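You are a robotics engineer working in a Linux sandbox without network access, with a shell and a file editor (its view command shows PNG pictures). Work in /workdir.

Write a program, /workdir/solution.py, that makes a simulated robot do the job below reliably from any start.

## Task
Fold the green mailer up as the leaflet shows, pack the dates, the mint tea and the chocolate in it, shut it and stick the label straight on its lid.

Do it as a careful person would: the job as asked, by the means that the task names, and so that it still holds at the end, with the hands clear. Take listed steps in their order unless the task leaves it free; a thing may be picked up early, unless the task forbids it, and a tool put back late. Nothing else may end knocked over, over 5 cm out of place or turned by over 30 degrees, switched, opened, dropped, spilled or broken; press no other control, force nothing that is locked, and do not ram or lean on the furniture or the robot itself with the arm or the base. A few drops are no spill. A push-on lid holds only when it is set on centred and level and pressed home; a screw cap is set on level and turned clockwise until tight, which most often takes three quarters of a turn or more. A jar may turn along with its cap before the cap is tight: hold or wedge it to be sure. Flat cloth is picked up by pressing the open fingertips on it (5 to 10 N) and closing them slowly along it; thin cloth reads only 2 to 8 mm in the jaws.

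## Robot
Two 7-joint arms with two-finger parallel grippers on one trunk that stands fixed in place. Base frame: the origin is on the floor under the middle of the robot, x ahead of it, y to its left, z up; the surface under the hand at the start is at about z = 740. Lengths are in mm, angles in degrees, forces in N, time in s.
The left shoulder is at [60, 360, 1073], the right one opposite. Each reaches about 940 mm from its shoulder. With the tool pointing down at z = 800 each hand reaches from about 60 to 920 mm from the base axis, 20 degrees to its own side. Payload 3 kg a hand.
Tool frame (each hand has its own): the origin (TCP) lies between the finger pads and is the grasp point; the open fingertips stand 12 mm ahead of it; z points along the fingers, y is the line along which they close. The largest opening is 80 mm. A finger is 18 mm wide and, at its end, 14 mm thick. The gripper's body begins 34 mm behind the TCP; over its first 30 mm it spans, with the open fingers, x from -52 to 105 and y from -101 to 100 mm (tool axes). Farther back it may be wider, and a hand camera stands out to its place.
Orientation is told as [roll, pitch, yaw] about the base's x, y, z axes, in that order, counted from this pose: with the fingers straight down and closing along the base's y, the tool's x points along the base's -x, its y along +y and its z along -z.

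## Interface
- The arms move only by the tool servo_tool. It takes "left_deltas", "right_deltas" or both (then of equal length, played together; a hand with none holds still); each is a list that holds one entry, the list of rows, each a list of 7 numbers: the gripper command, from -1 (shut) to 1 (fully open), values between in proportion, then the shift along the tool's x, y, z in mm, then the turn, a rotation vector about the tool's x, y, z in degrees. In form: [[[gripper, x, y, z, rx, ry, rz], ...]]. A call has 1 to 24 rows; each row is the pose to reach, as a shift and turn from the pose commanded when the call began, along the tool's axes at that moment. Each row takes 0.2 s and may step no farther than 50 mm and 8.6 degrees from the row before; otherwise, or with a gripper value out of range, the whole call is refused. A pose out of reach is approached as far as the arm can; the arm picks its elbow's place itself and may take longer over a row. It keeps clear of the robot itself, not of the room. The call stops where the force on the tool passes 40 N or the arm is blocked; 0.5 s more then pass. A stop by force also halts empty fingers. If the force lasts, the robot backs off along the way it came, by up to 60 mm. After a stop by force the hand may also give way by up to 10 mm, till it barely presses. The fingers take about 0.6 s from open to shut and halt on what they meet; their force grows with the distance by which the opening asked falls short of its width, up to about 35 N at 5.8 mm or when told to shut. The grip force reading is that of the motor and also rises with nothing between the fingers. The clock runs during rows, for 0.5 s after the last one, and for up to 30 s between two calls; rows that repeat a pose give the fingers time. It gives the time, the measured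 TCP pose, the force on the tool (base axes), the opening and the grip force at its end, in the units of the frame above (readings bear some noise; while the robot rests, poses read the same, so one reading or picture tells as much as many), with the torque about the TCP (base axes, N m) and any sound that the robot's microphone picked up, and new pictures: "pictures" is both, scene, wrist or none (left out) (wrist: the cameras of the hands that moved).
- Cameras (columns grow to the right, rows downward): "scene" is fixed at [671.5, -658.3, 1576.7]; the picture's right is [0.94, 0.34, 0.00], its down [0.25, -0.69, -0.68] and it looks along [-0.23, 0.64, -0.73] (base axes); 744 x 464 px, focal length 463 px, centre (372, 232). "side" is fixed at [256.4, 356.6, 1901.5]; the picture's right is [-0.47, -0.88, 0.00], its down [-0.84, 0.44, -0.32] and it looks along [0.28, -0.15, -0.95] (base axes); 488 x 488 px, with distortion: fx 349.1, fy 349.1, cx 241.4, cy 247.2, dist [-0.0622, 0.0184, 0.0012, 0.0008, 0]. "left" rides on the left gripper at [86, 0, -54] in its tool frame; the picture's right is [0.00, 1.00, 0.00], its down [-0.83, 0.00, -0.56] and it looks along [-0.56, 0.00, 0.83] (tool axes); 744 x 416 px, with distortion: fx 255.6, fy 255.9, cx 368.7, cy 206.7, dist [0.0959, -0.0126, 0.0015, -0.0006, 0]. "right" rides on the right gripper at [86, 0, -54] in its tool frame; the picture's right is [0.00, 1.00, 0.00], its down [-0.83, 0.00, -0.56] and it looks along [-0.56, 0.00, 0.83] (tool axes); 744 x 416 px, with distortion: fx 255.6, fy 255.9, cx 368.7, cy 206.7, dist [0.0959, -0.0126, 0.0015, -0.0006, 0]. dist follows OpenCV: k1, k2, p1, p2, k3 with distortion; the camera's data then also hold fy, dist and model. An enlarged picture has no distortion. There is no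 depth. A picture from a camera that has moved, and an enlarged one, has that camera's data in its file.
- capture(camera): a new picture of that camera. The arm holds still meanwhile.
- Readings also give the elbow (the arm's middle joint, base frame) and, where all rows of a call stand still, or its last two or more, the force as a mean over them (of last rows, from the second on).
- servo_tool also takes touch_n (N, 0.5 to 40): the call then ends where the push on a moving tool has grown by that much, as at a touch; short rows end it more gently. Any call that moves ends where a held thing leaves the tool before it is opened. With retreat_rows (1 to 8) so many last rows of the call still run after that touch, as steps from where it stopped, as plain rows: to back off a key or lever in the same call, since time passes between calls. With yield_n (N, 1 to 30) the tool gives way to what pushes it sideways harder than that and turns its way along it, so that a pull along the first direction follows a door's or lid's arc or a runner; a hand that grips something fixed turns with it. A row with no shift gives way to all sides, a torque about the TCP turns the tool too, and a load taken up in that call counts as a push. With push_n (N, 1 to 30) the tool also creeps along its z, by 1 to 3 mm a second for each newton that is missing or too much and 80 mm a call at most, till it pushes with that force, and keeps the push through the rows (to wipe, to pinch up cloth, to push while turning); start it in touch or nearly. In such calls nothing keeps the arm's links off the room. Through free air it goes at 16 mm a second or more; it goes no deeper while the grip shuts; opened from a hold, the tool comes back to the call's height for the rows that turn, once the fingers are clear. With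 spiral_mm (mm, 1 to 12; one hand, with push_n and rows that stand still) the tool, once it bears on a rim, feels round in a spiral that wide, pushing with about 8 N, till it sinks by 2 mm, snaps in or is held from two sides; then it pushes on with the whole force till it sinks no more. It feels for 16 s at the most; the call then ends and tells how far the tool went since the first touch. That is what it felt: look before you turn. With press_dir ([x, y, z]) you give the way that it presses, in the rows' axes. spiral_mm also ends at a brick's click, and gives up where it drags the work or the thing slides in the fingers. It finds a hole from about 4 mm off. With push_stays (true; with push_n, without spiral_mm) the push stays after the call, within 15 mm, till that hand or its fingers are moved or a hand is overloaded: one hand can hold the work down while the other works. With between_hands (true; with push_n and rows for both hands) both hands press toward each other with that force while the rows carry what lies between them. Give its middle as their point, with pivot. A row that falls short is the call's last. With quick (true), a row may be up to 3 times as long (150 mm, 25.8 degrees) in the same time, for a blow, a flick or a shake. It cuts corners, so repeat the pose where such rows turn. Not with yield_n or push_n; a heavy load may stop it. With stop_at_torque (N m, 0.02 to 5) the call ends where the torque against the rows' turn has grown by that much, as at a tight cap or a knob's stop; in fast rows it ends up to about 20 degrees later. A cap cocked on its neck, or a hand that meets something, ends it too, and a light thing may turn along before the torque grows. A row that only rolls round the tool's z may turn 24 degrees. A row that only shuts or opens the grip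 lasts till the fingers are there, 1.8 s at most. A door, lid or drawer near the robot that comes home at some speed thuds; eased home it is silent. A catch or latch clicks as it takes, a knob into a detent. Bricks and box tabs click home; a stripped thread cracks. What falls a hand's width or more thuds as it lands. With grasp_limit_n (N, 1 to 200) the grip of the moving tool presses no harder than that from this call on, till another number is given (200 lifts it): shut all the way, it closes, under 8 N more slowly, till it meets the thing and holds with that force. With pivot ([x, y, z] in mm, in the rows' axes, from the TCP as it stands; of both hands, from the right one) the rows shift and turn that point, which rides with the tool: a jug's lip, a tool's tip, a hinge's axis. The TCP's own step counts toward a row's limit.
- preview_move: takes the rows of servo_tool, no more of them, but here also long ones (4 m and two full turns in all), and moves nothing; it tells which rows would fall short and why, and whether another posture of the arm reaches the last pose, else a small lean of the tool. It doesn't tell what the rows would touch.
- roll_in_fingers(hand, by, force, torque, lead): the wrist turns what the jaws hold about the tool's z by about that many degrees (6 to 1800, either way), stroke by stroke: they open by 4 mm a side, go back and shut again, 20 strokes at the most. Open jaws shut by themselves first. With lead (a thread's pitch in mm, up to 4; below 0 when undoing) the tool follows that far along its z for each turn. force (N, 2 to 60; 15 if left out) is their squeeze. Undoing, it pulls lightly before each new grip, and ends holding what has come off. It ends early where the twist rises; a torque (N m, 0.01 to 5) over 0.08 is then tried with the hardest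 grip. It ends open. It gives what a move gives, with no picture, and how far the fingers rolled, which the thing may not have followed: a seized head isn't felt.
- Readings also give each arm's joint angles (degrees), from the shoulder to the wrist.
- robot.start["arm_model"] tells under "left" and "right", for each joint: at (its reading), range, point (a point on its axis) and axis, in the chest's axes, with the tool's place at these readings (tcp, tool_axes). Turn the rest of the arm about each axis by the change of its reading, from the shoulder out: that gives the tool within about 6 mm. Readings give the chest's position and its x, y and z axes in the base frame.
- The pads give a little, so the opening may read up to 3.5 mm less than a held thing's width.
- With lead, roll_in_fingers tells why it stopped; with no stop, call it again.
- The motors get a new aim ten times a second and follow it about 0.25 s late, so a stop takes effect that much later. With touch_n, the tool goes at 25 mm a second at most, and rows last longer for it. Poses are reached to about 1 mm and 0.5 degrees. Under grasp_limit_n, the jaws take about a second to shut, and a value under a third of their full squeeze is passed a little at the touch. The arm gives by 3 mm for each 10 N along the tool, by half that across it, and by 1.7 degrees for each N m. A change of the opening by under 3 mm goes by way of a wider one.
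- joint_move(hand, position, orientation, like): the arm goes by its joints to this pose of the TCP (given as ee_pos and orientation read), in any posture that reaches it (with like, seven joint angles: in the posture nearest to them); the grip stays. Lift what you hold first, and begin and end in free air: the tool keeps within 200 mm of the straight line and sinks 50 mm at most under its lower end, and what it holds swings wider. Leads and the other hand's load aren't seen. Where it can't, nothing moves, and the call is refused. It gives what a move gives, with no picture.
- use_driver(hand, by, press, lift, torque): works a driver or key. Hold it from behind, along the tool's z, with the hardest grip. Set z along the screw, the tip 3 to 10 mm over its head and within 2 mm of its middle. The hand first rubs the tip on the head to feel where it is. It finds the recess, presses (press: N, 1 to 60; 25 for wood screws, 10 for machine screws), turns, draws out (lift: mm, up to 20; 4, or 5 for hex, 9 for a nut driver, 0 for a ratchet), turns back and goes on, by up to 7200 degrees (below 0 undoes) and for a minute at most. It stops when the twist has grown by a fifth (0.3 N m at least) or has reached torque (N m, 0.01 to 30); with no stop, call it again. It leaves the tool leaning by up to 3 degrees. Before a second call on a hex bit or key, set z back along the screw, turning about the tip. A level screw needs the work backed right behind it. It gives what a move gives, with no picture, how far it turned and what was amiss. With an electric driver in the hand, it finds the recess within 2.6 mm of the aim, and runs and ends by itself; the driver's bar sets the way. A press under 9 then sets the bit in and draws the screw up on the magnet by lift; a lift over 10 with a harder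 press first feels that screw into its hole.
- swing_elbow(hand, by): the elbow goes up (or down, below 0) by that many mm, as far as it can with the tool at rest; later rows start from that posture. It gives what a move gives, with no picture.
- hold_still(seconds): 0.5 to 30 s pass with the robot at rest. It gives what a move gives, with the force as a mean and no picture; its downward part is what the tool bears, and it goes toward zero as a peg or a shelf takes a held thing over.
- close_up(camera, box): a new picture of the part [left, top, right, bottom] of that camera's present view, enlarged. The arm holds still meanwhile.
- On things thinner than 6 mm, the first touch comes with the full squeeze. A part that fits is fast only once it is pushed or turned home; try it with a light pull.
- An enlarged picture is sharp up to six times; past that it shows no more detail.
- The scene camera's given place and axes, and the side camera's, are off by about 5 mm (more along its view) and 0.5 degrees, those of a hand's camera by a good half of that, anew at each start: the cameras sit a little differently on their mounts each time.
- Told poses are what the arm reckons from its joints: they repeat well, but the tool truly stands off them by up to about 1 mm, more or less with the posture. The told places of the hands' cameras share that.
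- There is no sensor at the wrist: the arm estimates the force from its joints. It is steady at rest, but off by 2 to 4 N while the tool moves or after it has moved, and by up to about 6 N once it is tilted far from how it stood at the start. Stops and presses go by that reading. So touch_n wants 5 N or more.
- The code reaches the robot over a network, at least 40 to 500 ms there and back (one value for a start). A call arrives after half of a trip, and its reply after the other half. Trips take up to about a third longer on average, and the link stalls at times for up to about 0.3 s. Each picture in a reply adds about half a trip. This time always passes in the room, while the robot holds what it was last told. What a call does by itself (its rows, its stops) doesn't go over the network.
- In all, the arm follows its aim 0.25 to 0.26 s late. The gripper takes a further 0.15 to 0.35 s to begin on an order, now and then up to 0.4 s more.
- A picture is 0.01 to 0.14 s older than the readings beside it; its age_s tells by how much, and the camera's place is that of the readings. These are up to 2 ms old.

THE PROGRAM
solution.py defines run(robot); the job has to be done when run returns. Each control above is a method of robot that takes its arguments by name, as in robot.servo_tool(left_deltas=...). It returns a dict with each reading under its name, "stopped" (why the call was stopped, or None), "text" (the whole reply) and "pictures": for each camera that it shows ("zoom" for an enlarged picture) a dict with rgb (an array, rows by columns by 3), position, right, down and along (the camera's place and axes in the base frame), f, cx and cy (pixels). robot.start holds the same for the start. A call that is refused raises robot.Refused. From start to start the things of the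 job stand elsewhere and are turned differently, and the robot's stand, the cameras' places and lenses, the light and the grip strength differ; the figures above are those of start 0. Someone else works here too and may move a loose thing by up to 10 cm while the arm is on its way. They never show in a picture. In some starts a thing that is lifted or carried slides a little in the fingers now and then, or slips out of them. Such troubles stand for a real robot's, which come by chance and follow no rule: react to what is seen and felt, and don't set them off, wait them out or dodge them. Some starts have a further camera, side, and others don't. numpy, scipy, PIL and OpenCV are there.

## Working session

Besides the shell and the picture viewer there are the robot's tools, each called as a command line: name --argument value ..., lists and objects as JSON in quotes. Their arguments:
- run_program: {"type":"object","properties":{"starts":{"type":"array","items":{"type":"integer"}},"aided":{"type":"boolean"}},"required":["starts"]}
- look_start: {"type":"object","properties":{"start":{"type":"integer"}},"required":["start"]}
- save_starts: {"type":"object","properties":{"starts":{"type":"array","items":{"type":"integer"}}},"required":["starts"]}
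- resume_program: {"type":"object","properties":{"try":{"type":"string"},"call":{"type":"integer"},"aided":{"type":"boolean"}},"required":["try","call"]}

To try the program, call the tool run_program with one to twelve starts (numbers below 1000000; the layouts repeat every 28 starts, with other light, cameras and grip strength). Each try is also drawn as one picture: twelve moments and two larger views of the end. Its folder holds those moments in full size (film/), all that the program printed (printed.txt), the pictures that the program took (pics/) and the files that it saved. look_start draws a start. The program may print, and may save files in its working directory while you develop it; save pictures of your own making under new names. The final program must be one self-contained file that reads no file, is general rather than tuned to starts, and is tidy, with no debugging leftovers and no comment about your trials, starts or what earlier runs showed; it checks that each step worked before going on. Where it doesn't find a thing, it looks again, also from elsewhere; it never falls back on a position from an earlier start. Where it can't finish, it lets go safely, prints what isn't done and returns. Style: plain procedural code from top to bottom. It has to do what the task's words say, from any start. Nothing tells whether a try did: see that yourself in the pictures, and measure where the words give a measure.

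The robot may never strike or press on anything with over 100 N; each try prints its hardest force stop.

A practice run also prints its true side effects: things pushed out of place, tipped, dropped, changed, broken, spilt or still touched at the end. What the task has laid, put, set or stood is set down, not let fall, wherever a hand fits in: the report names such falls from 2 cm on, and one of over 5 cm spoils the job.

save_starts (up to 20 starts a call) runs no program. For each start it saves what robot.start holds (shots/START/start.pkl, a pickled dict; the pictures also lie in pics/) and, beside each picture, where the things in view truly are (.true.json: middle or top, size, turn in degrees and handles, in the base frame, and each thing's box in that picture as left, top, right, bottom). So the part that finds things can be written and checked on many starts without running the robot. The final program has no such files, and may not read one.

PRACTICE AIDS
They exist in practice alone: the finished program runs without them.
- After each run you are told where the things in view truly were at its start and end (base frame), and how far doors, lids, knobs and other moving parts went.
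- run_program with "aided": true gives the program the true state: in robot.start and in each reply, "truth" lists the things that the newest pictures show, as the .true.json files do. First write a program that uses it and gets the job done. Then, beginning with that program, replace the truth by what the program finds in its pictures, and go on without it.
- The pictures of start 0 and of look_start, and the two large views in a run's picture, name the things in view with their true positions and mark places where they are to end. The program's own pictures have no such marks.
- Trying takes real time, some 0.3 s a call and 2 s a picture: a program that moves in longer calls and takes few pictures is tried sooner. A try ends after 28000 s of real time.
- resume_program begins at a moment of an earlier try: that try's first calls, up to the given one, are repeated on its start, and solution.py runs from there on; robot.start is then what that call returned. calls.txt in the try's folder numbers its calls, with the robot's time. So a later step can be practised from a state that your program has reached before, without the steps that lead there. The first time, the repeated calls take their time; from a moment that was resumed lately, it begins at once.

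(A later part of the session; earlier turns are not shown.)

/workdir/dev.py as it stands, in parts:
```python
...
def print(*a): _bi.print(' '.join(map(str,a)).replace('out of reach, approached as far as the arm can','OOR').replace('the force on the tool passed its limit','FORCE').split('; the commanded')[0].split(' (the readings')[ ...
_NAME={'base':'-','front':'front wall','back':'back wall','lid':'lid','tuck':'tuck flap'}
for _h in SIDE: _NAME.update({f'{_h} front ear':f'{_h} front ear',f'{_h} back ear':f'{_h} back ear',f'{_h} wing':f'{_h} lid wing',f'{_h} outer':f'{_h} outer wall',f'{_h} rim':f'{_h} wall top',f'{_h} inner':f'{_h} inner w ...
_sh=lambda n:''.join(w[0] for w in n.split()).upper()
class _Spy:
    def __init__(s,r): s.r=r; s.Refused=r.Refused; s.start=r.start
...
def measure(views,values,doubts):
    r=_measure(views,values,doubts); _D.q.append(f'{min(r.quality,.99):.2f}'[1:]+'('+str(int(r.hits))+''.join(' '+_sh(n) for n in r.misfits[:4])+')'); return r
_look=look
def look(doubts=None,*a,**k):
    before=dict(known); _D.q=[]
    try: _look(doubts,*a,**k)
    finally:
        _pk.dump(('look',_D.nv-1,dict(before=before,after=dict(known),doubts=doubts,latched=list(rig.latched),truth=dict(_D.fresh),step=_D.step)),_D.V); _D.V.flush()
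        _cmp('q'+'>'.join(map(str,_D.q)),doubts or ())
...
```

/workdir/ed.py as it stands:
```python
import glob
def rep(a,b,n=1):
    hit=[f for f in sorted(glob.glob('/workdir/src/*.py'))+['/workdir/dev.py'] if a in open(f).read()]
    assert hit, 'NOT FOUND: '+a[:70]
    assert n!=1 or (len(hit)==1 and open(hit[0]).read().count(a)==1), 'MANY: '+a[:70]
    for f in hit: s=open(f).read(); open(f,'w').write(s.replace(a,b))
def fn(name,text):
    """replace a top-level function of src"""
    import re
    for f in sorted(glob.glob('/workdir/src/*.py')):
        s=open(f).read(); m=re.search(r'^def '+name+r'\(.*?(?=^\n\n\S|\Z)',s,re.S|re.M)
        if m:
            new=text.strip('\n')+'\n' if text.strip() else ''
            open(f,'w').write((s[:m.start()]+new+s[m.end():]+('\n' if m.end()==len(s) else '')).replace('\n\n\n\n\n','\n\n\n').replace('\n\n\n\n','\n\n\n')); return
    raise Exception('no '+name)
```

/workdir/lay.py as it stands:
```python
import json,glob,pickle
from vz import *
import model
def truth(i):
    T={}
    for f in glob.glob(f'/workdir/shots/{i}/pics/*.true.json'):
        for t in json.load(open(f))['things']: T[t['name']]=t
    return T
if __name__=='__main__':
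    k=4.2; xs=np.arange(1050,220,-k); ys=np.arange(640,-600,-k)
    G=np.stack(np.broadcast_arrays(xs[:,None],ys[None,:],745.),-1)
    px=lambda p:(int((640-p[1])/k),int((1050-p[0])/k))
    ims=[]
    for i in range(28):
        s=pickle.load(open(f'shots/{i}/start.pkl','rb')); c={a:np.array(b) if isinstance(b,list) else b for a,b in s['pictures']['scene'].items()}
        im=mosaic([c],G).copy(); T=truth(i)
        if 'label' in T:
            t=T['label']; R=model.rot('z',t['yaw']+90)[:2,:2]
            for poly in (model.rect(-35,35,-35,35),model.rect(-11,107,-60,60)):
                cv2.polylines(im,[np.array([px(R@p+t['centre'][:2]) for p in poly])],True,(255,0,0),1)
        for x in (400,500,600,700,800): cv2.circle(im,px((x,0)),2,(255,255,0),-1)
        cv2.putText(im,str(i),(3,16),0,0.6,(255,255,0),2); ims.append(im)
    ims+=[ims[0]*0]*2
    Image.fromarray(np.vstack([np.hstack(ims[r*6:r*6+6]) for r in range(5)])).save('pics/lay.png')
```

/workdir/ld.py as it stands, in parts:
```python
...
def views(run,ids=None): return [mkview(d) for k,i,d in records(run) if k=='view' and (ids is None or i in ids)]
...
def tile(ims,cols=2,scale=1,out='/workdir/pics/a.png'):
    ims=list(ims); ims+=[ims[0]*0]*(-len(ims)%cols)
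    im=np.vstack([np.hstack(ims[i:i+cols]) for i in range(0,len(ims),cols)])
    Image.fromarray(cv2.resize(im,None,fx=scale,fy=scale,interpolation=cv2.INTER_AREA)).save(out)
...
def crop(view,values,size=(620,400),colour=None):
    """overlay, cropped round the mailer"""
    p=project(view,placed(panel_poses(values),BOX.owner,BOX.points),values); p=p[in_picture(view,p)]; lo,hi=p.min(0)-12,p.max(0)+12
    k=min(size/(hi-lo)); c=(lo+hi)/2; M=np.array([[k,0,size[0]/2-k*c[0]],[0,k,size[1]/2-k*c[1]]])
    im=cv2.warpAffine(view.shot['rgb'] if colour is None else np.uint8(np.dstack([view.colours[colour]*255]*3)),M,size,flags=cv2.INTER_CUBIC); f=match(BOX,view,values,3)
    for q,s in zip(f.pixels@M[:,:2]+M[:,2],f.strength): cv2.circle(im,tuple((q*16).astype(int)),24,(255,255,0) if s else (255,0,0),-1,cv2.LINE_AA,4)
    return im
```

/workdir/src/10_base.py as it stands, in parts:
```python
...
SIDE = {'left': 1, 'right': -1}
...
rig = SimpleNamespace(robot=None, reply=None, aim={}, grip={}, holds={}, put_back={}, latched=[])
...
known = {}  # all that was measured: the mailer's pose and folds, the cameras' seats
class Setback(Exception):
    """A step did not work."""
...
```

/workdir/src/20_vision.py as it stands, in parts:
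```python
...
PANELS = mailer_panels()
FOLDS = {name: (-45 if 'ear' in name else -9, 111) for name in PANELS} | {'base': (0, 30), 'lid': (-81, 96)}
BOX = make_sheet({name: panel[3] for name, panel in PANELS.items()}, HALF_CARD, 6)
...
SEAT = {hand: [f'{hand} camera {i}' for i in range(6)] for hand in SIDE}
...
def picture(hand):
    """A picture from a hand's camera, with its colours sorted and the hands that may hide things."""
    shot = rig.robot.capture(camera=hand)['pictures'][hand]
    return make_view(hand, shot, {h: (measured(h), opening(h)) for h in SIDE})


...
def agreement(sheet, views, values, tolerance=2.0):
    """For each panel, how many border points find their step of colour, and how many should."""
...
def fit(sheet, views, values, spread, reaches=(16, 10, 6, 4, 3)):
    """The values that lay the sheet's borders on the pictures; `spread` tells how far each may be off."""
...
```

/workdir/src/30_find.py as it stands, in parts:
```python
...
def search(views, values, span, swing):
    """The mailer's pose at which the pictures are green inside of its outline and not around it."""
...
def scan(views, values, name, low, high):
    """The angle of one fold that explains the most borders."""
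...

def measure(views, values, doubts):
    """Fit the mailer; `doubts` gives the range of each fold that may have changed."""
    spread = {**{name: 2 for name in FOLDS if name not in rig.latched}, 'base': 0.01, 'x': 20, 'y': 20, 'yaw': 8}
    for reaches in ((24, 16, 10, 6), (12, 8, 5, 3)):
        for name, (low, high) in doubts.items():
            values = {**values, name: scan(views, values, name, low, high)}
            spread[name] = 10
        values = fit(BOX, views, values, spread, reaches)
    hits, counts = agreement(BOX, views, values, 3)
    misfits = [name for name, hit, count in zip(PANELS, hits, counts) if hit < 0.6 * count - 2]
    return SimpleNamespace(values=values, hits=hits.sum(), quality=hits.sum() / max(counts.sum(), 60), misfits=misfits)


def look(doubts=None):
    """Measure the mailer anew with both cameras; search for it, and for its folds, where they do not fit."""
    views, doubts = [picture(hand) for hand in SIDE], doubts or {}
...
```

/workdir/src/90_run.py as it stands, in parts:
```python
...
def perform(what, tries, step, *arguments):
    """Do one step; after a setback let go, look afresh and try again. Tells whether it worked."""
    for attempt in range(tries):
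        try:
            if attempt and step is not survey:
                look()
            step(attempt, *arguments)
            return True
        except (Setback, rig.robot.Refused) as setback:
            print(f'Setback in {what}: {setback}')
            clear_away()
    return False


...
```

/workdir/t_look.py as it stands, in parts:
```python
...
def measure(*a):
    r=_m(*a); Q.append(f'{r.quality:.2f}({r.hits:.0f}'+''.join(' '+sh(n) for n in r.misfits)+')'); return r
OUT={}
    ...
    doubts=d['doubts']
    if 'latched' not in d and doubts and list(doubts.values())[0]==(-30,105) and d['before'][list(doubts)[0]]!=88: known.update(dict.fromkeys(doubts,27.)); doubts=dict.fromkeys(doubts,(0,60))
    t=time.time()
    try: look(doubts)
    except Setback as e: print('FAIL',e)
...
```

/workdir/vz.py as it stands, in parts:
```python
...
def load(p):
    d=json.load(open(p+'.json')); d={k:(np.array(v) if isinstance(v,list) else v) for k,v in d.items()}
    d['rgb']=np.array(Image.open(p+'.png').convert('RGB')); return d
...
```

```bash
cd /workdir && python3 - <<'E'
exec(open('/workdir/ld.py').read())
O=pickle.load(open('/tmp/looks.pkl','rb'))
rig.latched=[f'{h} {n}' for h in SIDE for n in('outer','rim','inner','front ear','back ear')]
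ims=[]
for i in (55,63,69):
    k,tv=O[i]; known.update(k); tv.update(dict.fromkeys(rig.latched,90.)); tv['tuck']=55.
    for v in views('068_start5',[i-1,i]): ims.append(crop(v,tv))
tile(ims,2)
E
```

```text
(no output)
```

View /workdir/pics/a.png

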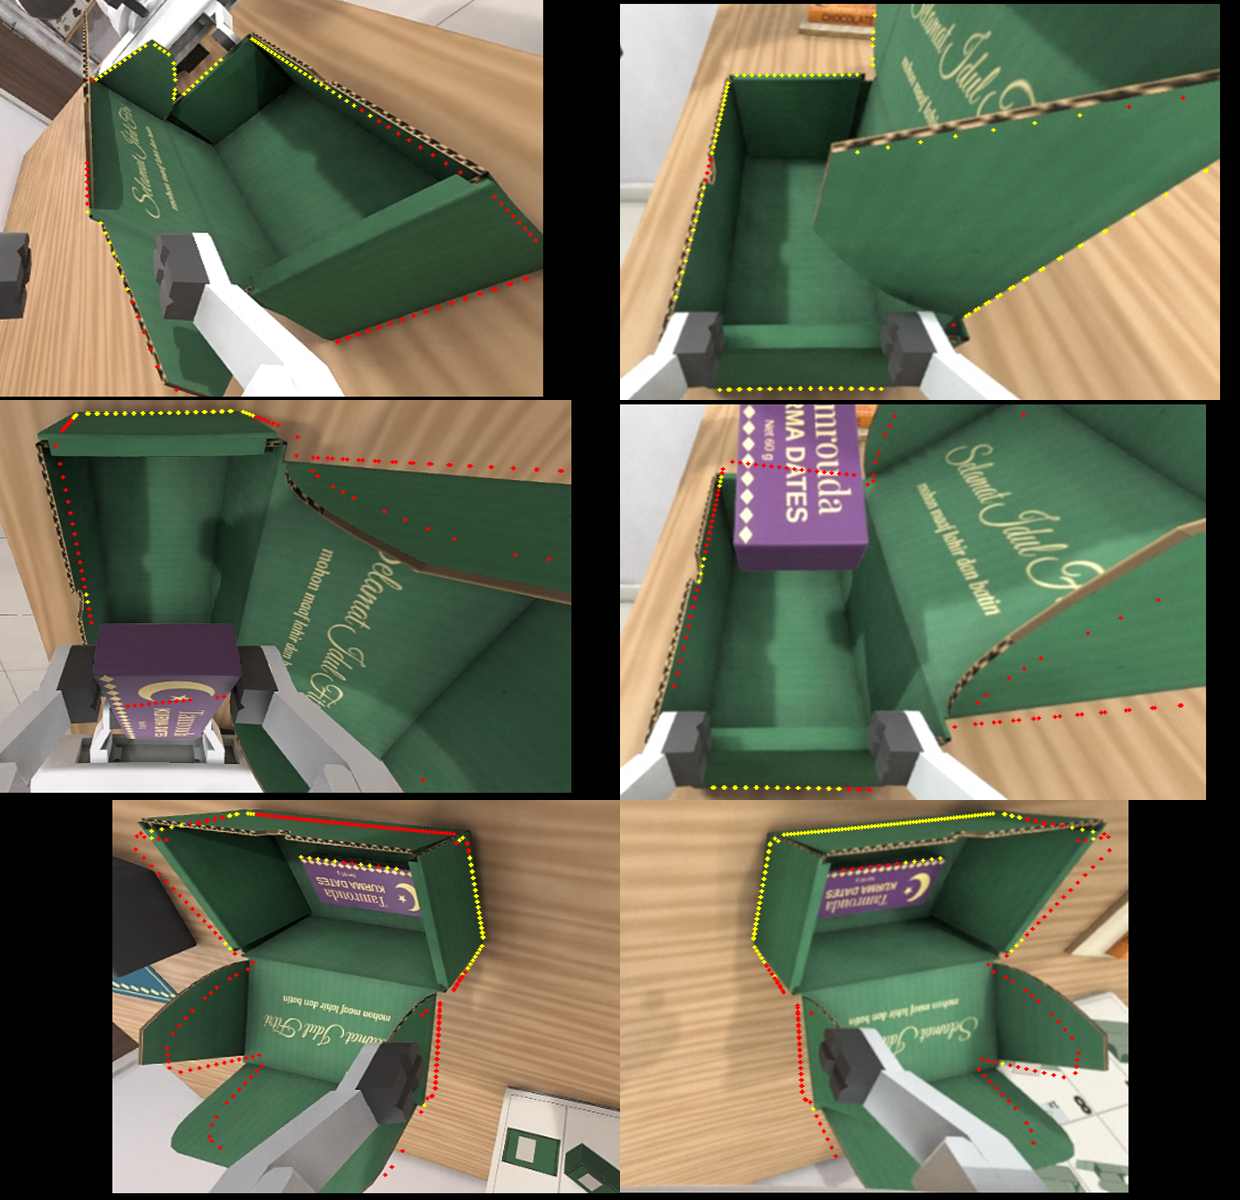

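```bash
cd /workdir && python3 - <<'E'
exec(open('/workdir/ld.py').read())
O=pickle.load(open('/tmp/looks.pkl','rb'))
vs=views('068_start5',[68,69]); T={}
for v in vs: T.update(v.truth)
for n,t in T.items():
    if 'mailer' in n: print({k:v for k,v in t.items() if k not in('box',)})
print({k:round(v,1) for k,v in O[69][0].items()})
E
```

```text
{'name': 'green mailer', 'centre': [470.0, 26.0, 741.0], 'size': [206.0, 103.0, 3.0], 'yaw': -90.0, 'tilt': 0, 'foot_top_z': [740.0, 743.0]}
{'name': 'green mailer inside', 'top': [474.0, 26.0, 743.0], 'size': [162.0, 76.0], 'yaw': -90.0}
{'name': 'green mailer right wall top', 'centre': [470.0, -75.0, 814.0], 'moves': 'turns', 'axis': [-1.0, 0.0, 0.0], 'pivot': [470.0, -78.0, 815.0], 'now': 94.9, 'shut_open': [90.0, 0.0]}
{'name': 'green mailer left wall top', 'centre': [470.0, 126.0, 815.0], 'moves': 'turns', 'axis': [1.0, 0.0, 0.0], 'pivot': [470.0, 129.0, 814.0], 'now': 86.4, 'shut_open': [90.0, 0.0]}
{'name': 'green mailer right lid wing', 'centre': [558.0, -64.0, 861.0], 'handles': [[552.0, -62.0, 891.0]], 'moves': 'turns', 'axis': [-0.88, 0.0, -0.48], 'pivot': [571.0, -66.0, 838.0], 'now': 95.0, 'shut_open': [90.0, 0.0]}
{'name': 'green mailer right outer wall', 'centre': [470.0, -78.0, 778.0], 'moves': 'turns', 'axis': [-1.0, 0.0, 0.0], 'pivot': [470.0, -78.0, 742.0], 'now': 89.6, 'shut_open': [90.0, 0.0]}
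{'name': 'green mailer left lid wing', 'centre': [558.0, 115.0, 861.0], 'handles': [[552.0, 113.0, 891.0]], 'moves': 'turns', 'axis': [0.88, 0.0, 0.48], 'pivot': [570.0, 118.0, 838.0], 'now': 94.6, 'shut_open': [90.0, 0.0]}
{'name': 'green mailer right front ear', 'centre': [440.0, -75.0, 777.0], 'handles': [[457.0, -75.0, 774.0]], 'moves': 'turns', 'axis': [-0.04, 0.0, 1.0], 'pivot': [417.0, -74.0, 779.0], 'now': 89.4, 'shut_open': [90.0, 0.0]}
{'name': 'green mailer right inner wall', 'centre': [470.0, -71.0, 778.0], 'handles': [[470.0, -70.0, 750.0]], 'moves': 'turns', 'axis': [-1.0, 0.0, 0.0], 'pivot': [470.0, -71.0, 814.0], 'now': 84.5, 'shut_open': [90.0, 0.0]}
{'name': 'green mailer left outer wall', 'centre': [470.0, 129.0, 778.0], 'moves': 'turns', 'axis': [1.0, 0.0, 0.0], 'pivot': [470.0, 129.0, 741.0], 'now': 89.6, 'shut_open': [90.0, 0.0]}
{'name': 'green mailer right back ear', 'centre': [502.0, -75.0, 778.0], 'handles': [[485.0, -75.0, 776.0]], 'moves': 'turns', 'axis': [-0.09, 0.0, -1.0], 'pivot': [525.0, -74.0, 779.0], 'now': 89.4, 'shut_open': [90.0, 0.0]}
{'name': 'green mailer left front ear', 'centre': [440.0, 126.0, 777.0], 'handles': [[457.0, 126.0, 774.0]], 'moves': 'turns', 'axis': [0.04, 0.0, -1.0], 'pivot': [417.0, 125.0, 779.0], 'now': 89.4, 'shut_open': [90.0, 0.0]}
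{'base': np.float64(6.0), 'front': np.float64(88.5), 'back': np.float64(88.0), 'lid': np.float64(-52.7), 'tuck': np.float64(55.8), 'left front ear': 90.0, 'left back ear': 90.0, 'left wing': np.float64(94.2), 'left outer': 90.0, 'left rim': 90.0, 'left inner': 90.0, 'right front ear': 90.0, 'right back ear': 90.0, 'right wing': np.float64(93.8), 'right outer': 90.0, 'right rim': 90.0, 'right inner': 90.0, 'left camera 0': np.float64(-2.4), 'left camera 1': np.float64(0.4), 'left camera 2': np.float64(3.2), 'left camera 3': np.float64(-0.2), 'left camera 4': np.float64(-0.1), 'left camera 5': np.float64(-0.1), 'right camera 0': np.float64(-1.7), 'right camera 1': np.float64(2.9), 'right camera 2': np.float64(-2.6), 'right camera 3': np.float64(-0.2), 'right camera 4': np.float64(-0.1), 'right camera 5': np.float64(0.2), 'x': np.float64(467.1), 'y': np.float64(26.8), 'z': np.float64(739.8), 'yaw': np.float64(-0.0)}
```

```bash
cd /workdir && python3 - <<'E'
exec(open('/workdir/ld.py').read())
O=pickle.load(open('/tmp/looks.pkl','rb'))
print({i:round(O[i][0]['base']) for i in O})
rig.latched=[f'{h} {n}' for h in SIDE for n in('outer','rim','inner','front ear','back ear')]
ims=[]
for i in (55,57,63):
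    k,tv=O[i]; known.update(k); tv.update(dict.fromkeys(rig.latched,90.)); tv['tuck']=55.; tv['base']=0
    for v in views('068_start5',[i-1,i]): ims.append(crop(v,tv))
tile(ims,2)
E
```

```text
{1: 0, 3: 0, 5: 0, 7: 0, 9: 0, 11: 0, 13: 0, 15: 0, 17: 0, 19: 0, 21: 0, 23: 0, 25: 0, 27: 0, 29: 0, 31: 0, 33: 0, 35: 0, 37: 0, 39: 0, 41: 0, 43: 0, 45: 0, 47: 0, 49: 0, 51: 0, 53: 0, 55: 0, 57: 2, 59: 2, 63: 6, 69: 6, 71: 6}
```

View /workdir/pics/a.png

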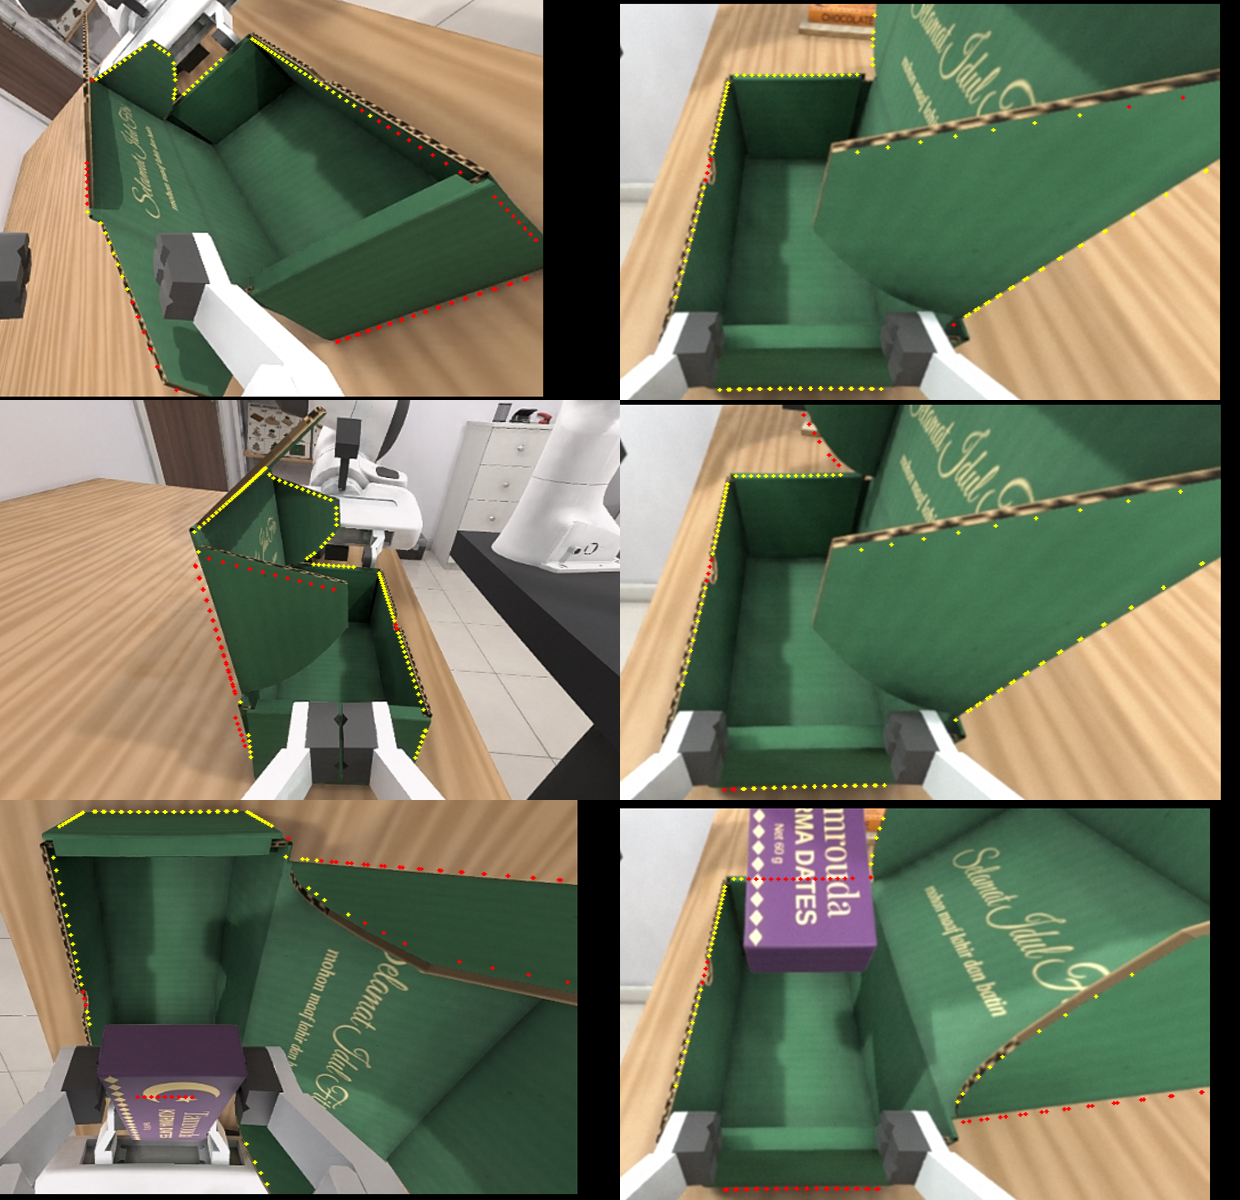

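```bash
cd /workdir && python3 - <<'E'
import sys; sys.path.insert(0,'/workdir')
from ed import *
fn('measure','''
def measure(views, values, doubts):
    """Fit the mailer; `doubts` gives the range of each fold that may have changed."""
    spread = {**{name: 2 for name in FOLDS if name not in rig.latched}, 'x': 20, 'y': 20, 'yaw': 8,
              **dict.fromkeys(SEAT['left'][:3] + SEAT['right'][:3], NUIS)}
    for reaches in ((24, 16, 10, 6), (12, 8, 5, 3)):
        for name, (low, high) in doubts.items():
            values = {**values, name: scan(views, values, name, low, high)}
            spread[name] = 10
        values = fit(BOX, views, values, spread, reaches)
    hits, counts = agreement(BOX, views, values, 3)
    return SimpleNamespace(values={name: values[name] for name in (*PANELS, 'x', 'y', 'yaw')},
                           merit=2 * hits.sum() - counts.sum(), quality=hits.sum() / max(counts.sum(), 60),
                           misfits=[name for name, hit, count in zip(PANELS, hits, counts) if hit < 0.6 * count - 2])
''')
fn('look','''
def look(doubts=None, thorough=False):
    """Measure the mailer anew with both cameras; a thorough look also searches for folds that do not fit."""
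    views, doubts = [picture(hand) for hand in SIDE], doubts or {}
    best = measure(views, known, doubts)
    if best.quality < 0.75:
        other = measure(views, search(views, known, 120, 30), doubts)
        best = other if other.merit > best.merit + 12 else best
    if thorough and best.misfits:
        suspects = {*best.misfits, *[PANELS[name][0] for name in best.misfits]} - set(rig.latched)
        other = measure(views, known | best.values, {name: FOLDS[name] for name in FOLDS if name in suspects})
        best = other if other.merit > best.merit + 12 else best
    if best.quality < 0.5:
        raise Setback('the mailer does not look as it should')
    known.update(best.values)
''')
rep("FOLDS = {name: (-45 if 'ear' in name else -9, 111) for name in PANELS} | {'base': (0, 30), 'lid': (-81, 96)}",
    "FOLDS = {name: (-45 if 'ear' in name else -9, 111) for name in PANELS if name != 'base'} | {'lid': (-81, 96)}")
rep("""            if attempt and step is not survey:
                look()""","""            if attempt and step is not survey:
                look(thorough=True)""")
rep("str(int(r.hits))","str(int(r.merit))")
rep("doubts=doubts,latched=","doubts=doubts,kw=k,latched=")
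E
sed -i 's/{r.hits:.0f}/{r.merit:.0f}/; s/known.update(dict.fromkeys(doubts,27.)); doubts=dict.fromkeys(doubts,(0,60))/known.update(dict.fromkeys(doubts,27.)); doubts=None/; s/try: look(doubts)/try: look(doubts,**d.get("kw",{}))/' t_look.py
sed -i 's/^OUT={}/OUT={}; import os; NUIS=float(os.environ.get("NUIS",1)); GRAIN=float(os.environ.get("GRAIN",GRAIN))/' t_look.py
(NUIS=0.01 python3 t_look.py 068_start5 > /tmp/a.txt & NUIS=0.7 python3 t_look.py 068_start5 > /tmp/b.txt; wait); paste -d'\n' /tmp/a.txt /tmp/b.txt | sed -E 's/ [0-9.]+s / /; s/ (RFE|RBE|LO|RO|RR|RI|LI)=[0-9]+\/[0-9]+//g' | grep -E "^v(3|7|9|25|27|41|47|53|55|57|59|63|69|71) "
```

```text
v3 #6 0.90(182 F) err [-1.3, -0.4, 0.2] F=91/87
v3 #6 0.90(184 F) err [-1.6, -0.4, 0.1] F=92/87
v7 #6 0.95(100) err [-1.0, -1.1, -0.6]
v7 #6 0.95(99) err [-1.1, -0.9, -0.5]
v9 #6 0.98(154) err [-1.1, -0.8, -0.3] LFE=88/88 LBE=85/85
v9 #6 0.98(155) err [-1.2, -0.6, -0.3] LFE=88/88 LBE=85/85
v25 #11 0.84(86 RFE) err [0.1, -0.5, 0.4]
v25 #11 0.91(102 RFE) err [0.1, 0.1, 0.3]
v27 #11 0.93(157) err [-0.9, 0.0, 0.0]
v27 #11 0.96(169) err [-0.6, 0.9, -0.2]
v41 #15 0.90(144) err [0.4, -0.1, 0.9] LW=-3/1 RW=98/95
v41 #15 0.92(151) err [0.1, 0.7, 0.8] RW=97/95
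v47 #16 0.90(201) err [0.5, -0.4, 0.3] F=92/87
v47 #16 0.88(187) err [-0.1, 0.6, 0.5] F=94/87
v53 #17 0.92(280) err [-0.8, 0.4, 0.0] LW=-2/1
v53 #17 0.98(318) err [0.4, 0.8, 0.2]
v55 #17 0.64(96 B F T RO)>0.64(96 B F T RO) err [-2.5, -2.0, 0.3] T=67/1 LW=-6/2 RW=99/95
v55 #17 0.86(228 T) err [-1.2, -0.7, 0.2] T=85/1 LW=-3/2
v57 #18 0.75(151 B T RO) err [-1.6, -1.7, -0.4] L=-2/1 T=67/1 LW=100/95
v57 #18 0.83(220 T) err [-0.1, -0.6, -0.2] T=85/1 LW=99/95
v59 #19 0.86(264 L T LW) err [-0.1, 1.1, -0.0] L=-58/-57 T=66/1 LW=100/95
v59 #19 0.92(306 T) err [0.9, -0.2, 0.1] L=-56/-57 T=85/1 LW=99/95
v63 #20 0.61(55 B RW RO)>0.61(55 B RW RO) err [-1.4, -0.6, 0.2] T=66/1
v63 #20 0.87(179) err [1.2, 0.5, -0.1] T=85/1
v69 #21 0.96(446) err [0.1, 0.1, -0.0] T=61/1
v69 #21 0.89(380 T) err [0.4, 0.5, -0.0] T=85/1
v71 #21 0.89(310) err [-0.1, 1.2, -0.1] T=58/1
v71 #21 0.88(307 T) err [1.1, 0.0, 0.1] T=85/1
```

```bash
cd /workdir && python3 tr.py 068_start5 329 348 -a | cut -c1-220; cat t_mock.py | head -60
```

```text
330 over_good:1166 box(471,29,0) L(98,580,140)g80 R(-1,-97,84)g58 F(2,-4,20) L=-56
332 over_good:1166 L(100,578,64)g80 R(-1,-97,84)g58 F(3,-7,21)
334 pack:1193 L(78,585,37)g62 R(-1,-97,84)g58 F(1,-5,22)
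335 pack:1194 L(78,585,13)g62 R(-1,-97,84)g58 F(2,-5,21)
336 pack:1195 L(78,584,14)g43 R(-1,-97,84)g58 F(3,-6,21)
337 pack:1198 L(78,585,160)g43 R(-1,-97,84)g58 F(2,-6,22)
338 pack:1200 L(-0,67,152)g43 R(-1,-97,84)g58 F(-0,-5,22)
339 pack:1200 L(2,46,150)g43 R(-1,-97,84)g58 F(1,-4,22)
342 pack:1203 L(0,43,100)g43 R(-1,-97,84)g58 F(1,-6,21)
343 pack:1204 L(1,44,37)g43 R(-1,-97,84)g58 F(1,-5,23)
344 pack:1207 L(0,43,36)g52 R(-1,-97,84)g58 F(2,-5,21)
345 pack:1208 L(-0,44,100)g52 R(-1,-97,84)g58 F(1,-5,21)
346 pack:1209 L(-8,-1,190)g80 R(-1,-97,84)g58 F(0,-5,21) L=-57
"""kinematic dry run of the whole program with vision stubbed.  t_mock.py START [stop]"""
import sys,glob,pickle,time
import mock,model,warnings; warnings.simplefilter('ignore')
from lay import truth
src=''.join(open(f).read() for f in sorted(glob.glob('/workdir/src/*.py'))); open('/tmp/solution_m.py','w').write(src)
G={}; exec(compile(src,'/tmp/solution_m.py','exec'),G); globals().update({k:v for k,v in G.items() if not k.startswith('__')})
i=int(sys.argv[1]); T=truth(i); m=mock.Mock(str(i)); m.hold_still=lambda seconds:m.reply()
S=pickle.load(open(f'shots/{i}/start.pkl','rb'))
def survey(attempt):
    t=T['green mailer']; known.update(dict.fromkeys([*PANELS,*SEAT['left'],*SEAT['right']],0.),x=520.,y=0.,z=740.,yaw=0.)
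    V=[make_view(h,S['pictures'][h],{k:(measured(k),80) for k in SIDE}) for h in SIDE]+[make_view('left',S['pictures']['scene'],{})]
    pass
    known.update(x=t['centre'][0],y=t['centre'][1],yaw=wrap(t['yaw']+90))
    for n in GOODS:
        #,n,(550,200),500,[9]); print(n,None if f is None else (f[:3,3].round(),round(yaw_of(f))),T[n]['centre'],T[n]['yaw'])
        room.places[n]=shift(*T[n]['centre'][:2],749)@turn(z=T[n]['yaw'])
    #(550,-300),400); print('label',None if f is None else (out_of(f,(LABEL_PINCH,0,0)).round(),round(yaw_of(f))),T['label']['centre'],T['label']['yaw']+90)
    room.places['label']=shift(*T['label']['centre'])@turn(z=T['label']['yaw']+90)@shift(-LABEL_PINCH,0,0)
    t0=time.time(); map_room(V)
def look(doubts=None):
    for k,v in {'front':40,'back':15}.items():
        if doubts and k in doubts and known[k]<v: known[k]=v
def fit_label(views,frame,spread): return [0]*6,frame
def find_good_(views,name,centre,span,floors=None): return room.places[name] if floors is None else mailer()
def opening(hand): return rig.reply[hand+'_grip_width'] if sys._getframe(1).f_code.co_name not in("check_grip","pinch_front_wall") else 44 if sys._getframe(1).f_code.co_name=="check_grip" else 3
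_ps=plan_slide
def plan(stage,*a):
    t0=time.time(); p=_ps(stage,*a); p and print(stage,'%.0f,%.0f,%.0f'%p[-1],end=' | '); return p
_pf=perform
def perf(what,*a): return _pf(what,*a)
G.update(bear_down=lambda *a:None,print=lambda *a:'Set' in a[0] and print(*a),look=look,picture=lambda h:None,fit_label=fit_label,find_good=find_good_,find_label=lambda *a:room.places['label'],opening=opening,fit=lambda s,v,k,*a:k,plan_slide=plan,perform=perf)
STEPS[0]=('survey',1,survey)
if len(sys.argv)>2: STEPS[:]=STEPS[:int(sys.argv[2])]
AB={'FW':'front','BW':'back','L':'lid','TF':'tuck'}
for h in SIDE: AB.update({h[0].upper()+a:h+' '+b for a,b in dict(FE='front ear',BE='back ear',LW='wing',OW='outer',WT='rim',IW='inner').items()})
m.box=lambda:model.box_parts(mailer(),{a:known[b] for a,b in AB.items()})
run(m); print('calls',m.n,'time',round(m.t))

OK={('fold_ears','box','blk'),('fold_ears','box','body'),('fold_wing','box','body'),('shut_lid','box','body')}
for k,v in m.notes.items():
    if k[:3] not in OK: print('  ',*k,*v)
```

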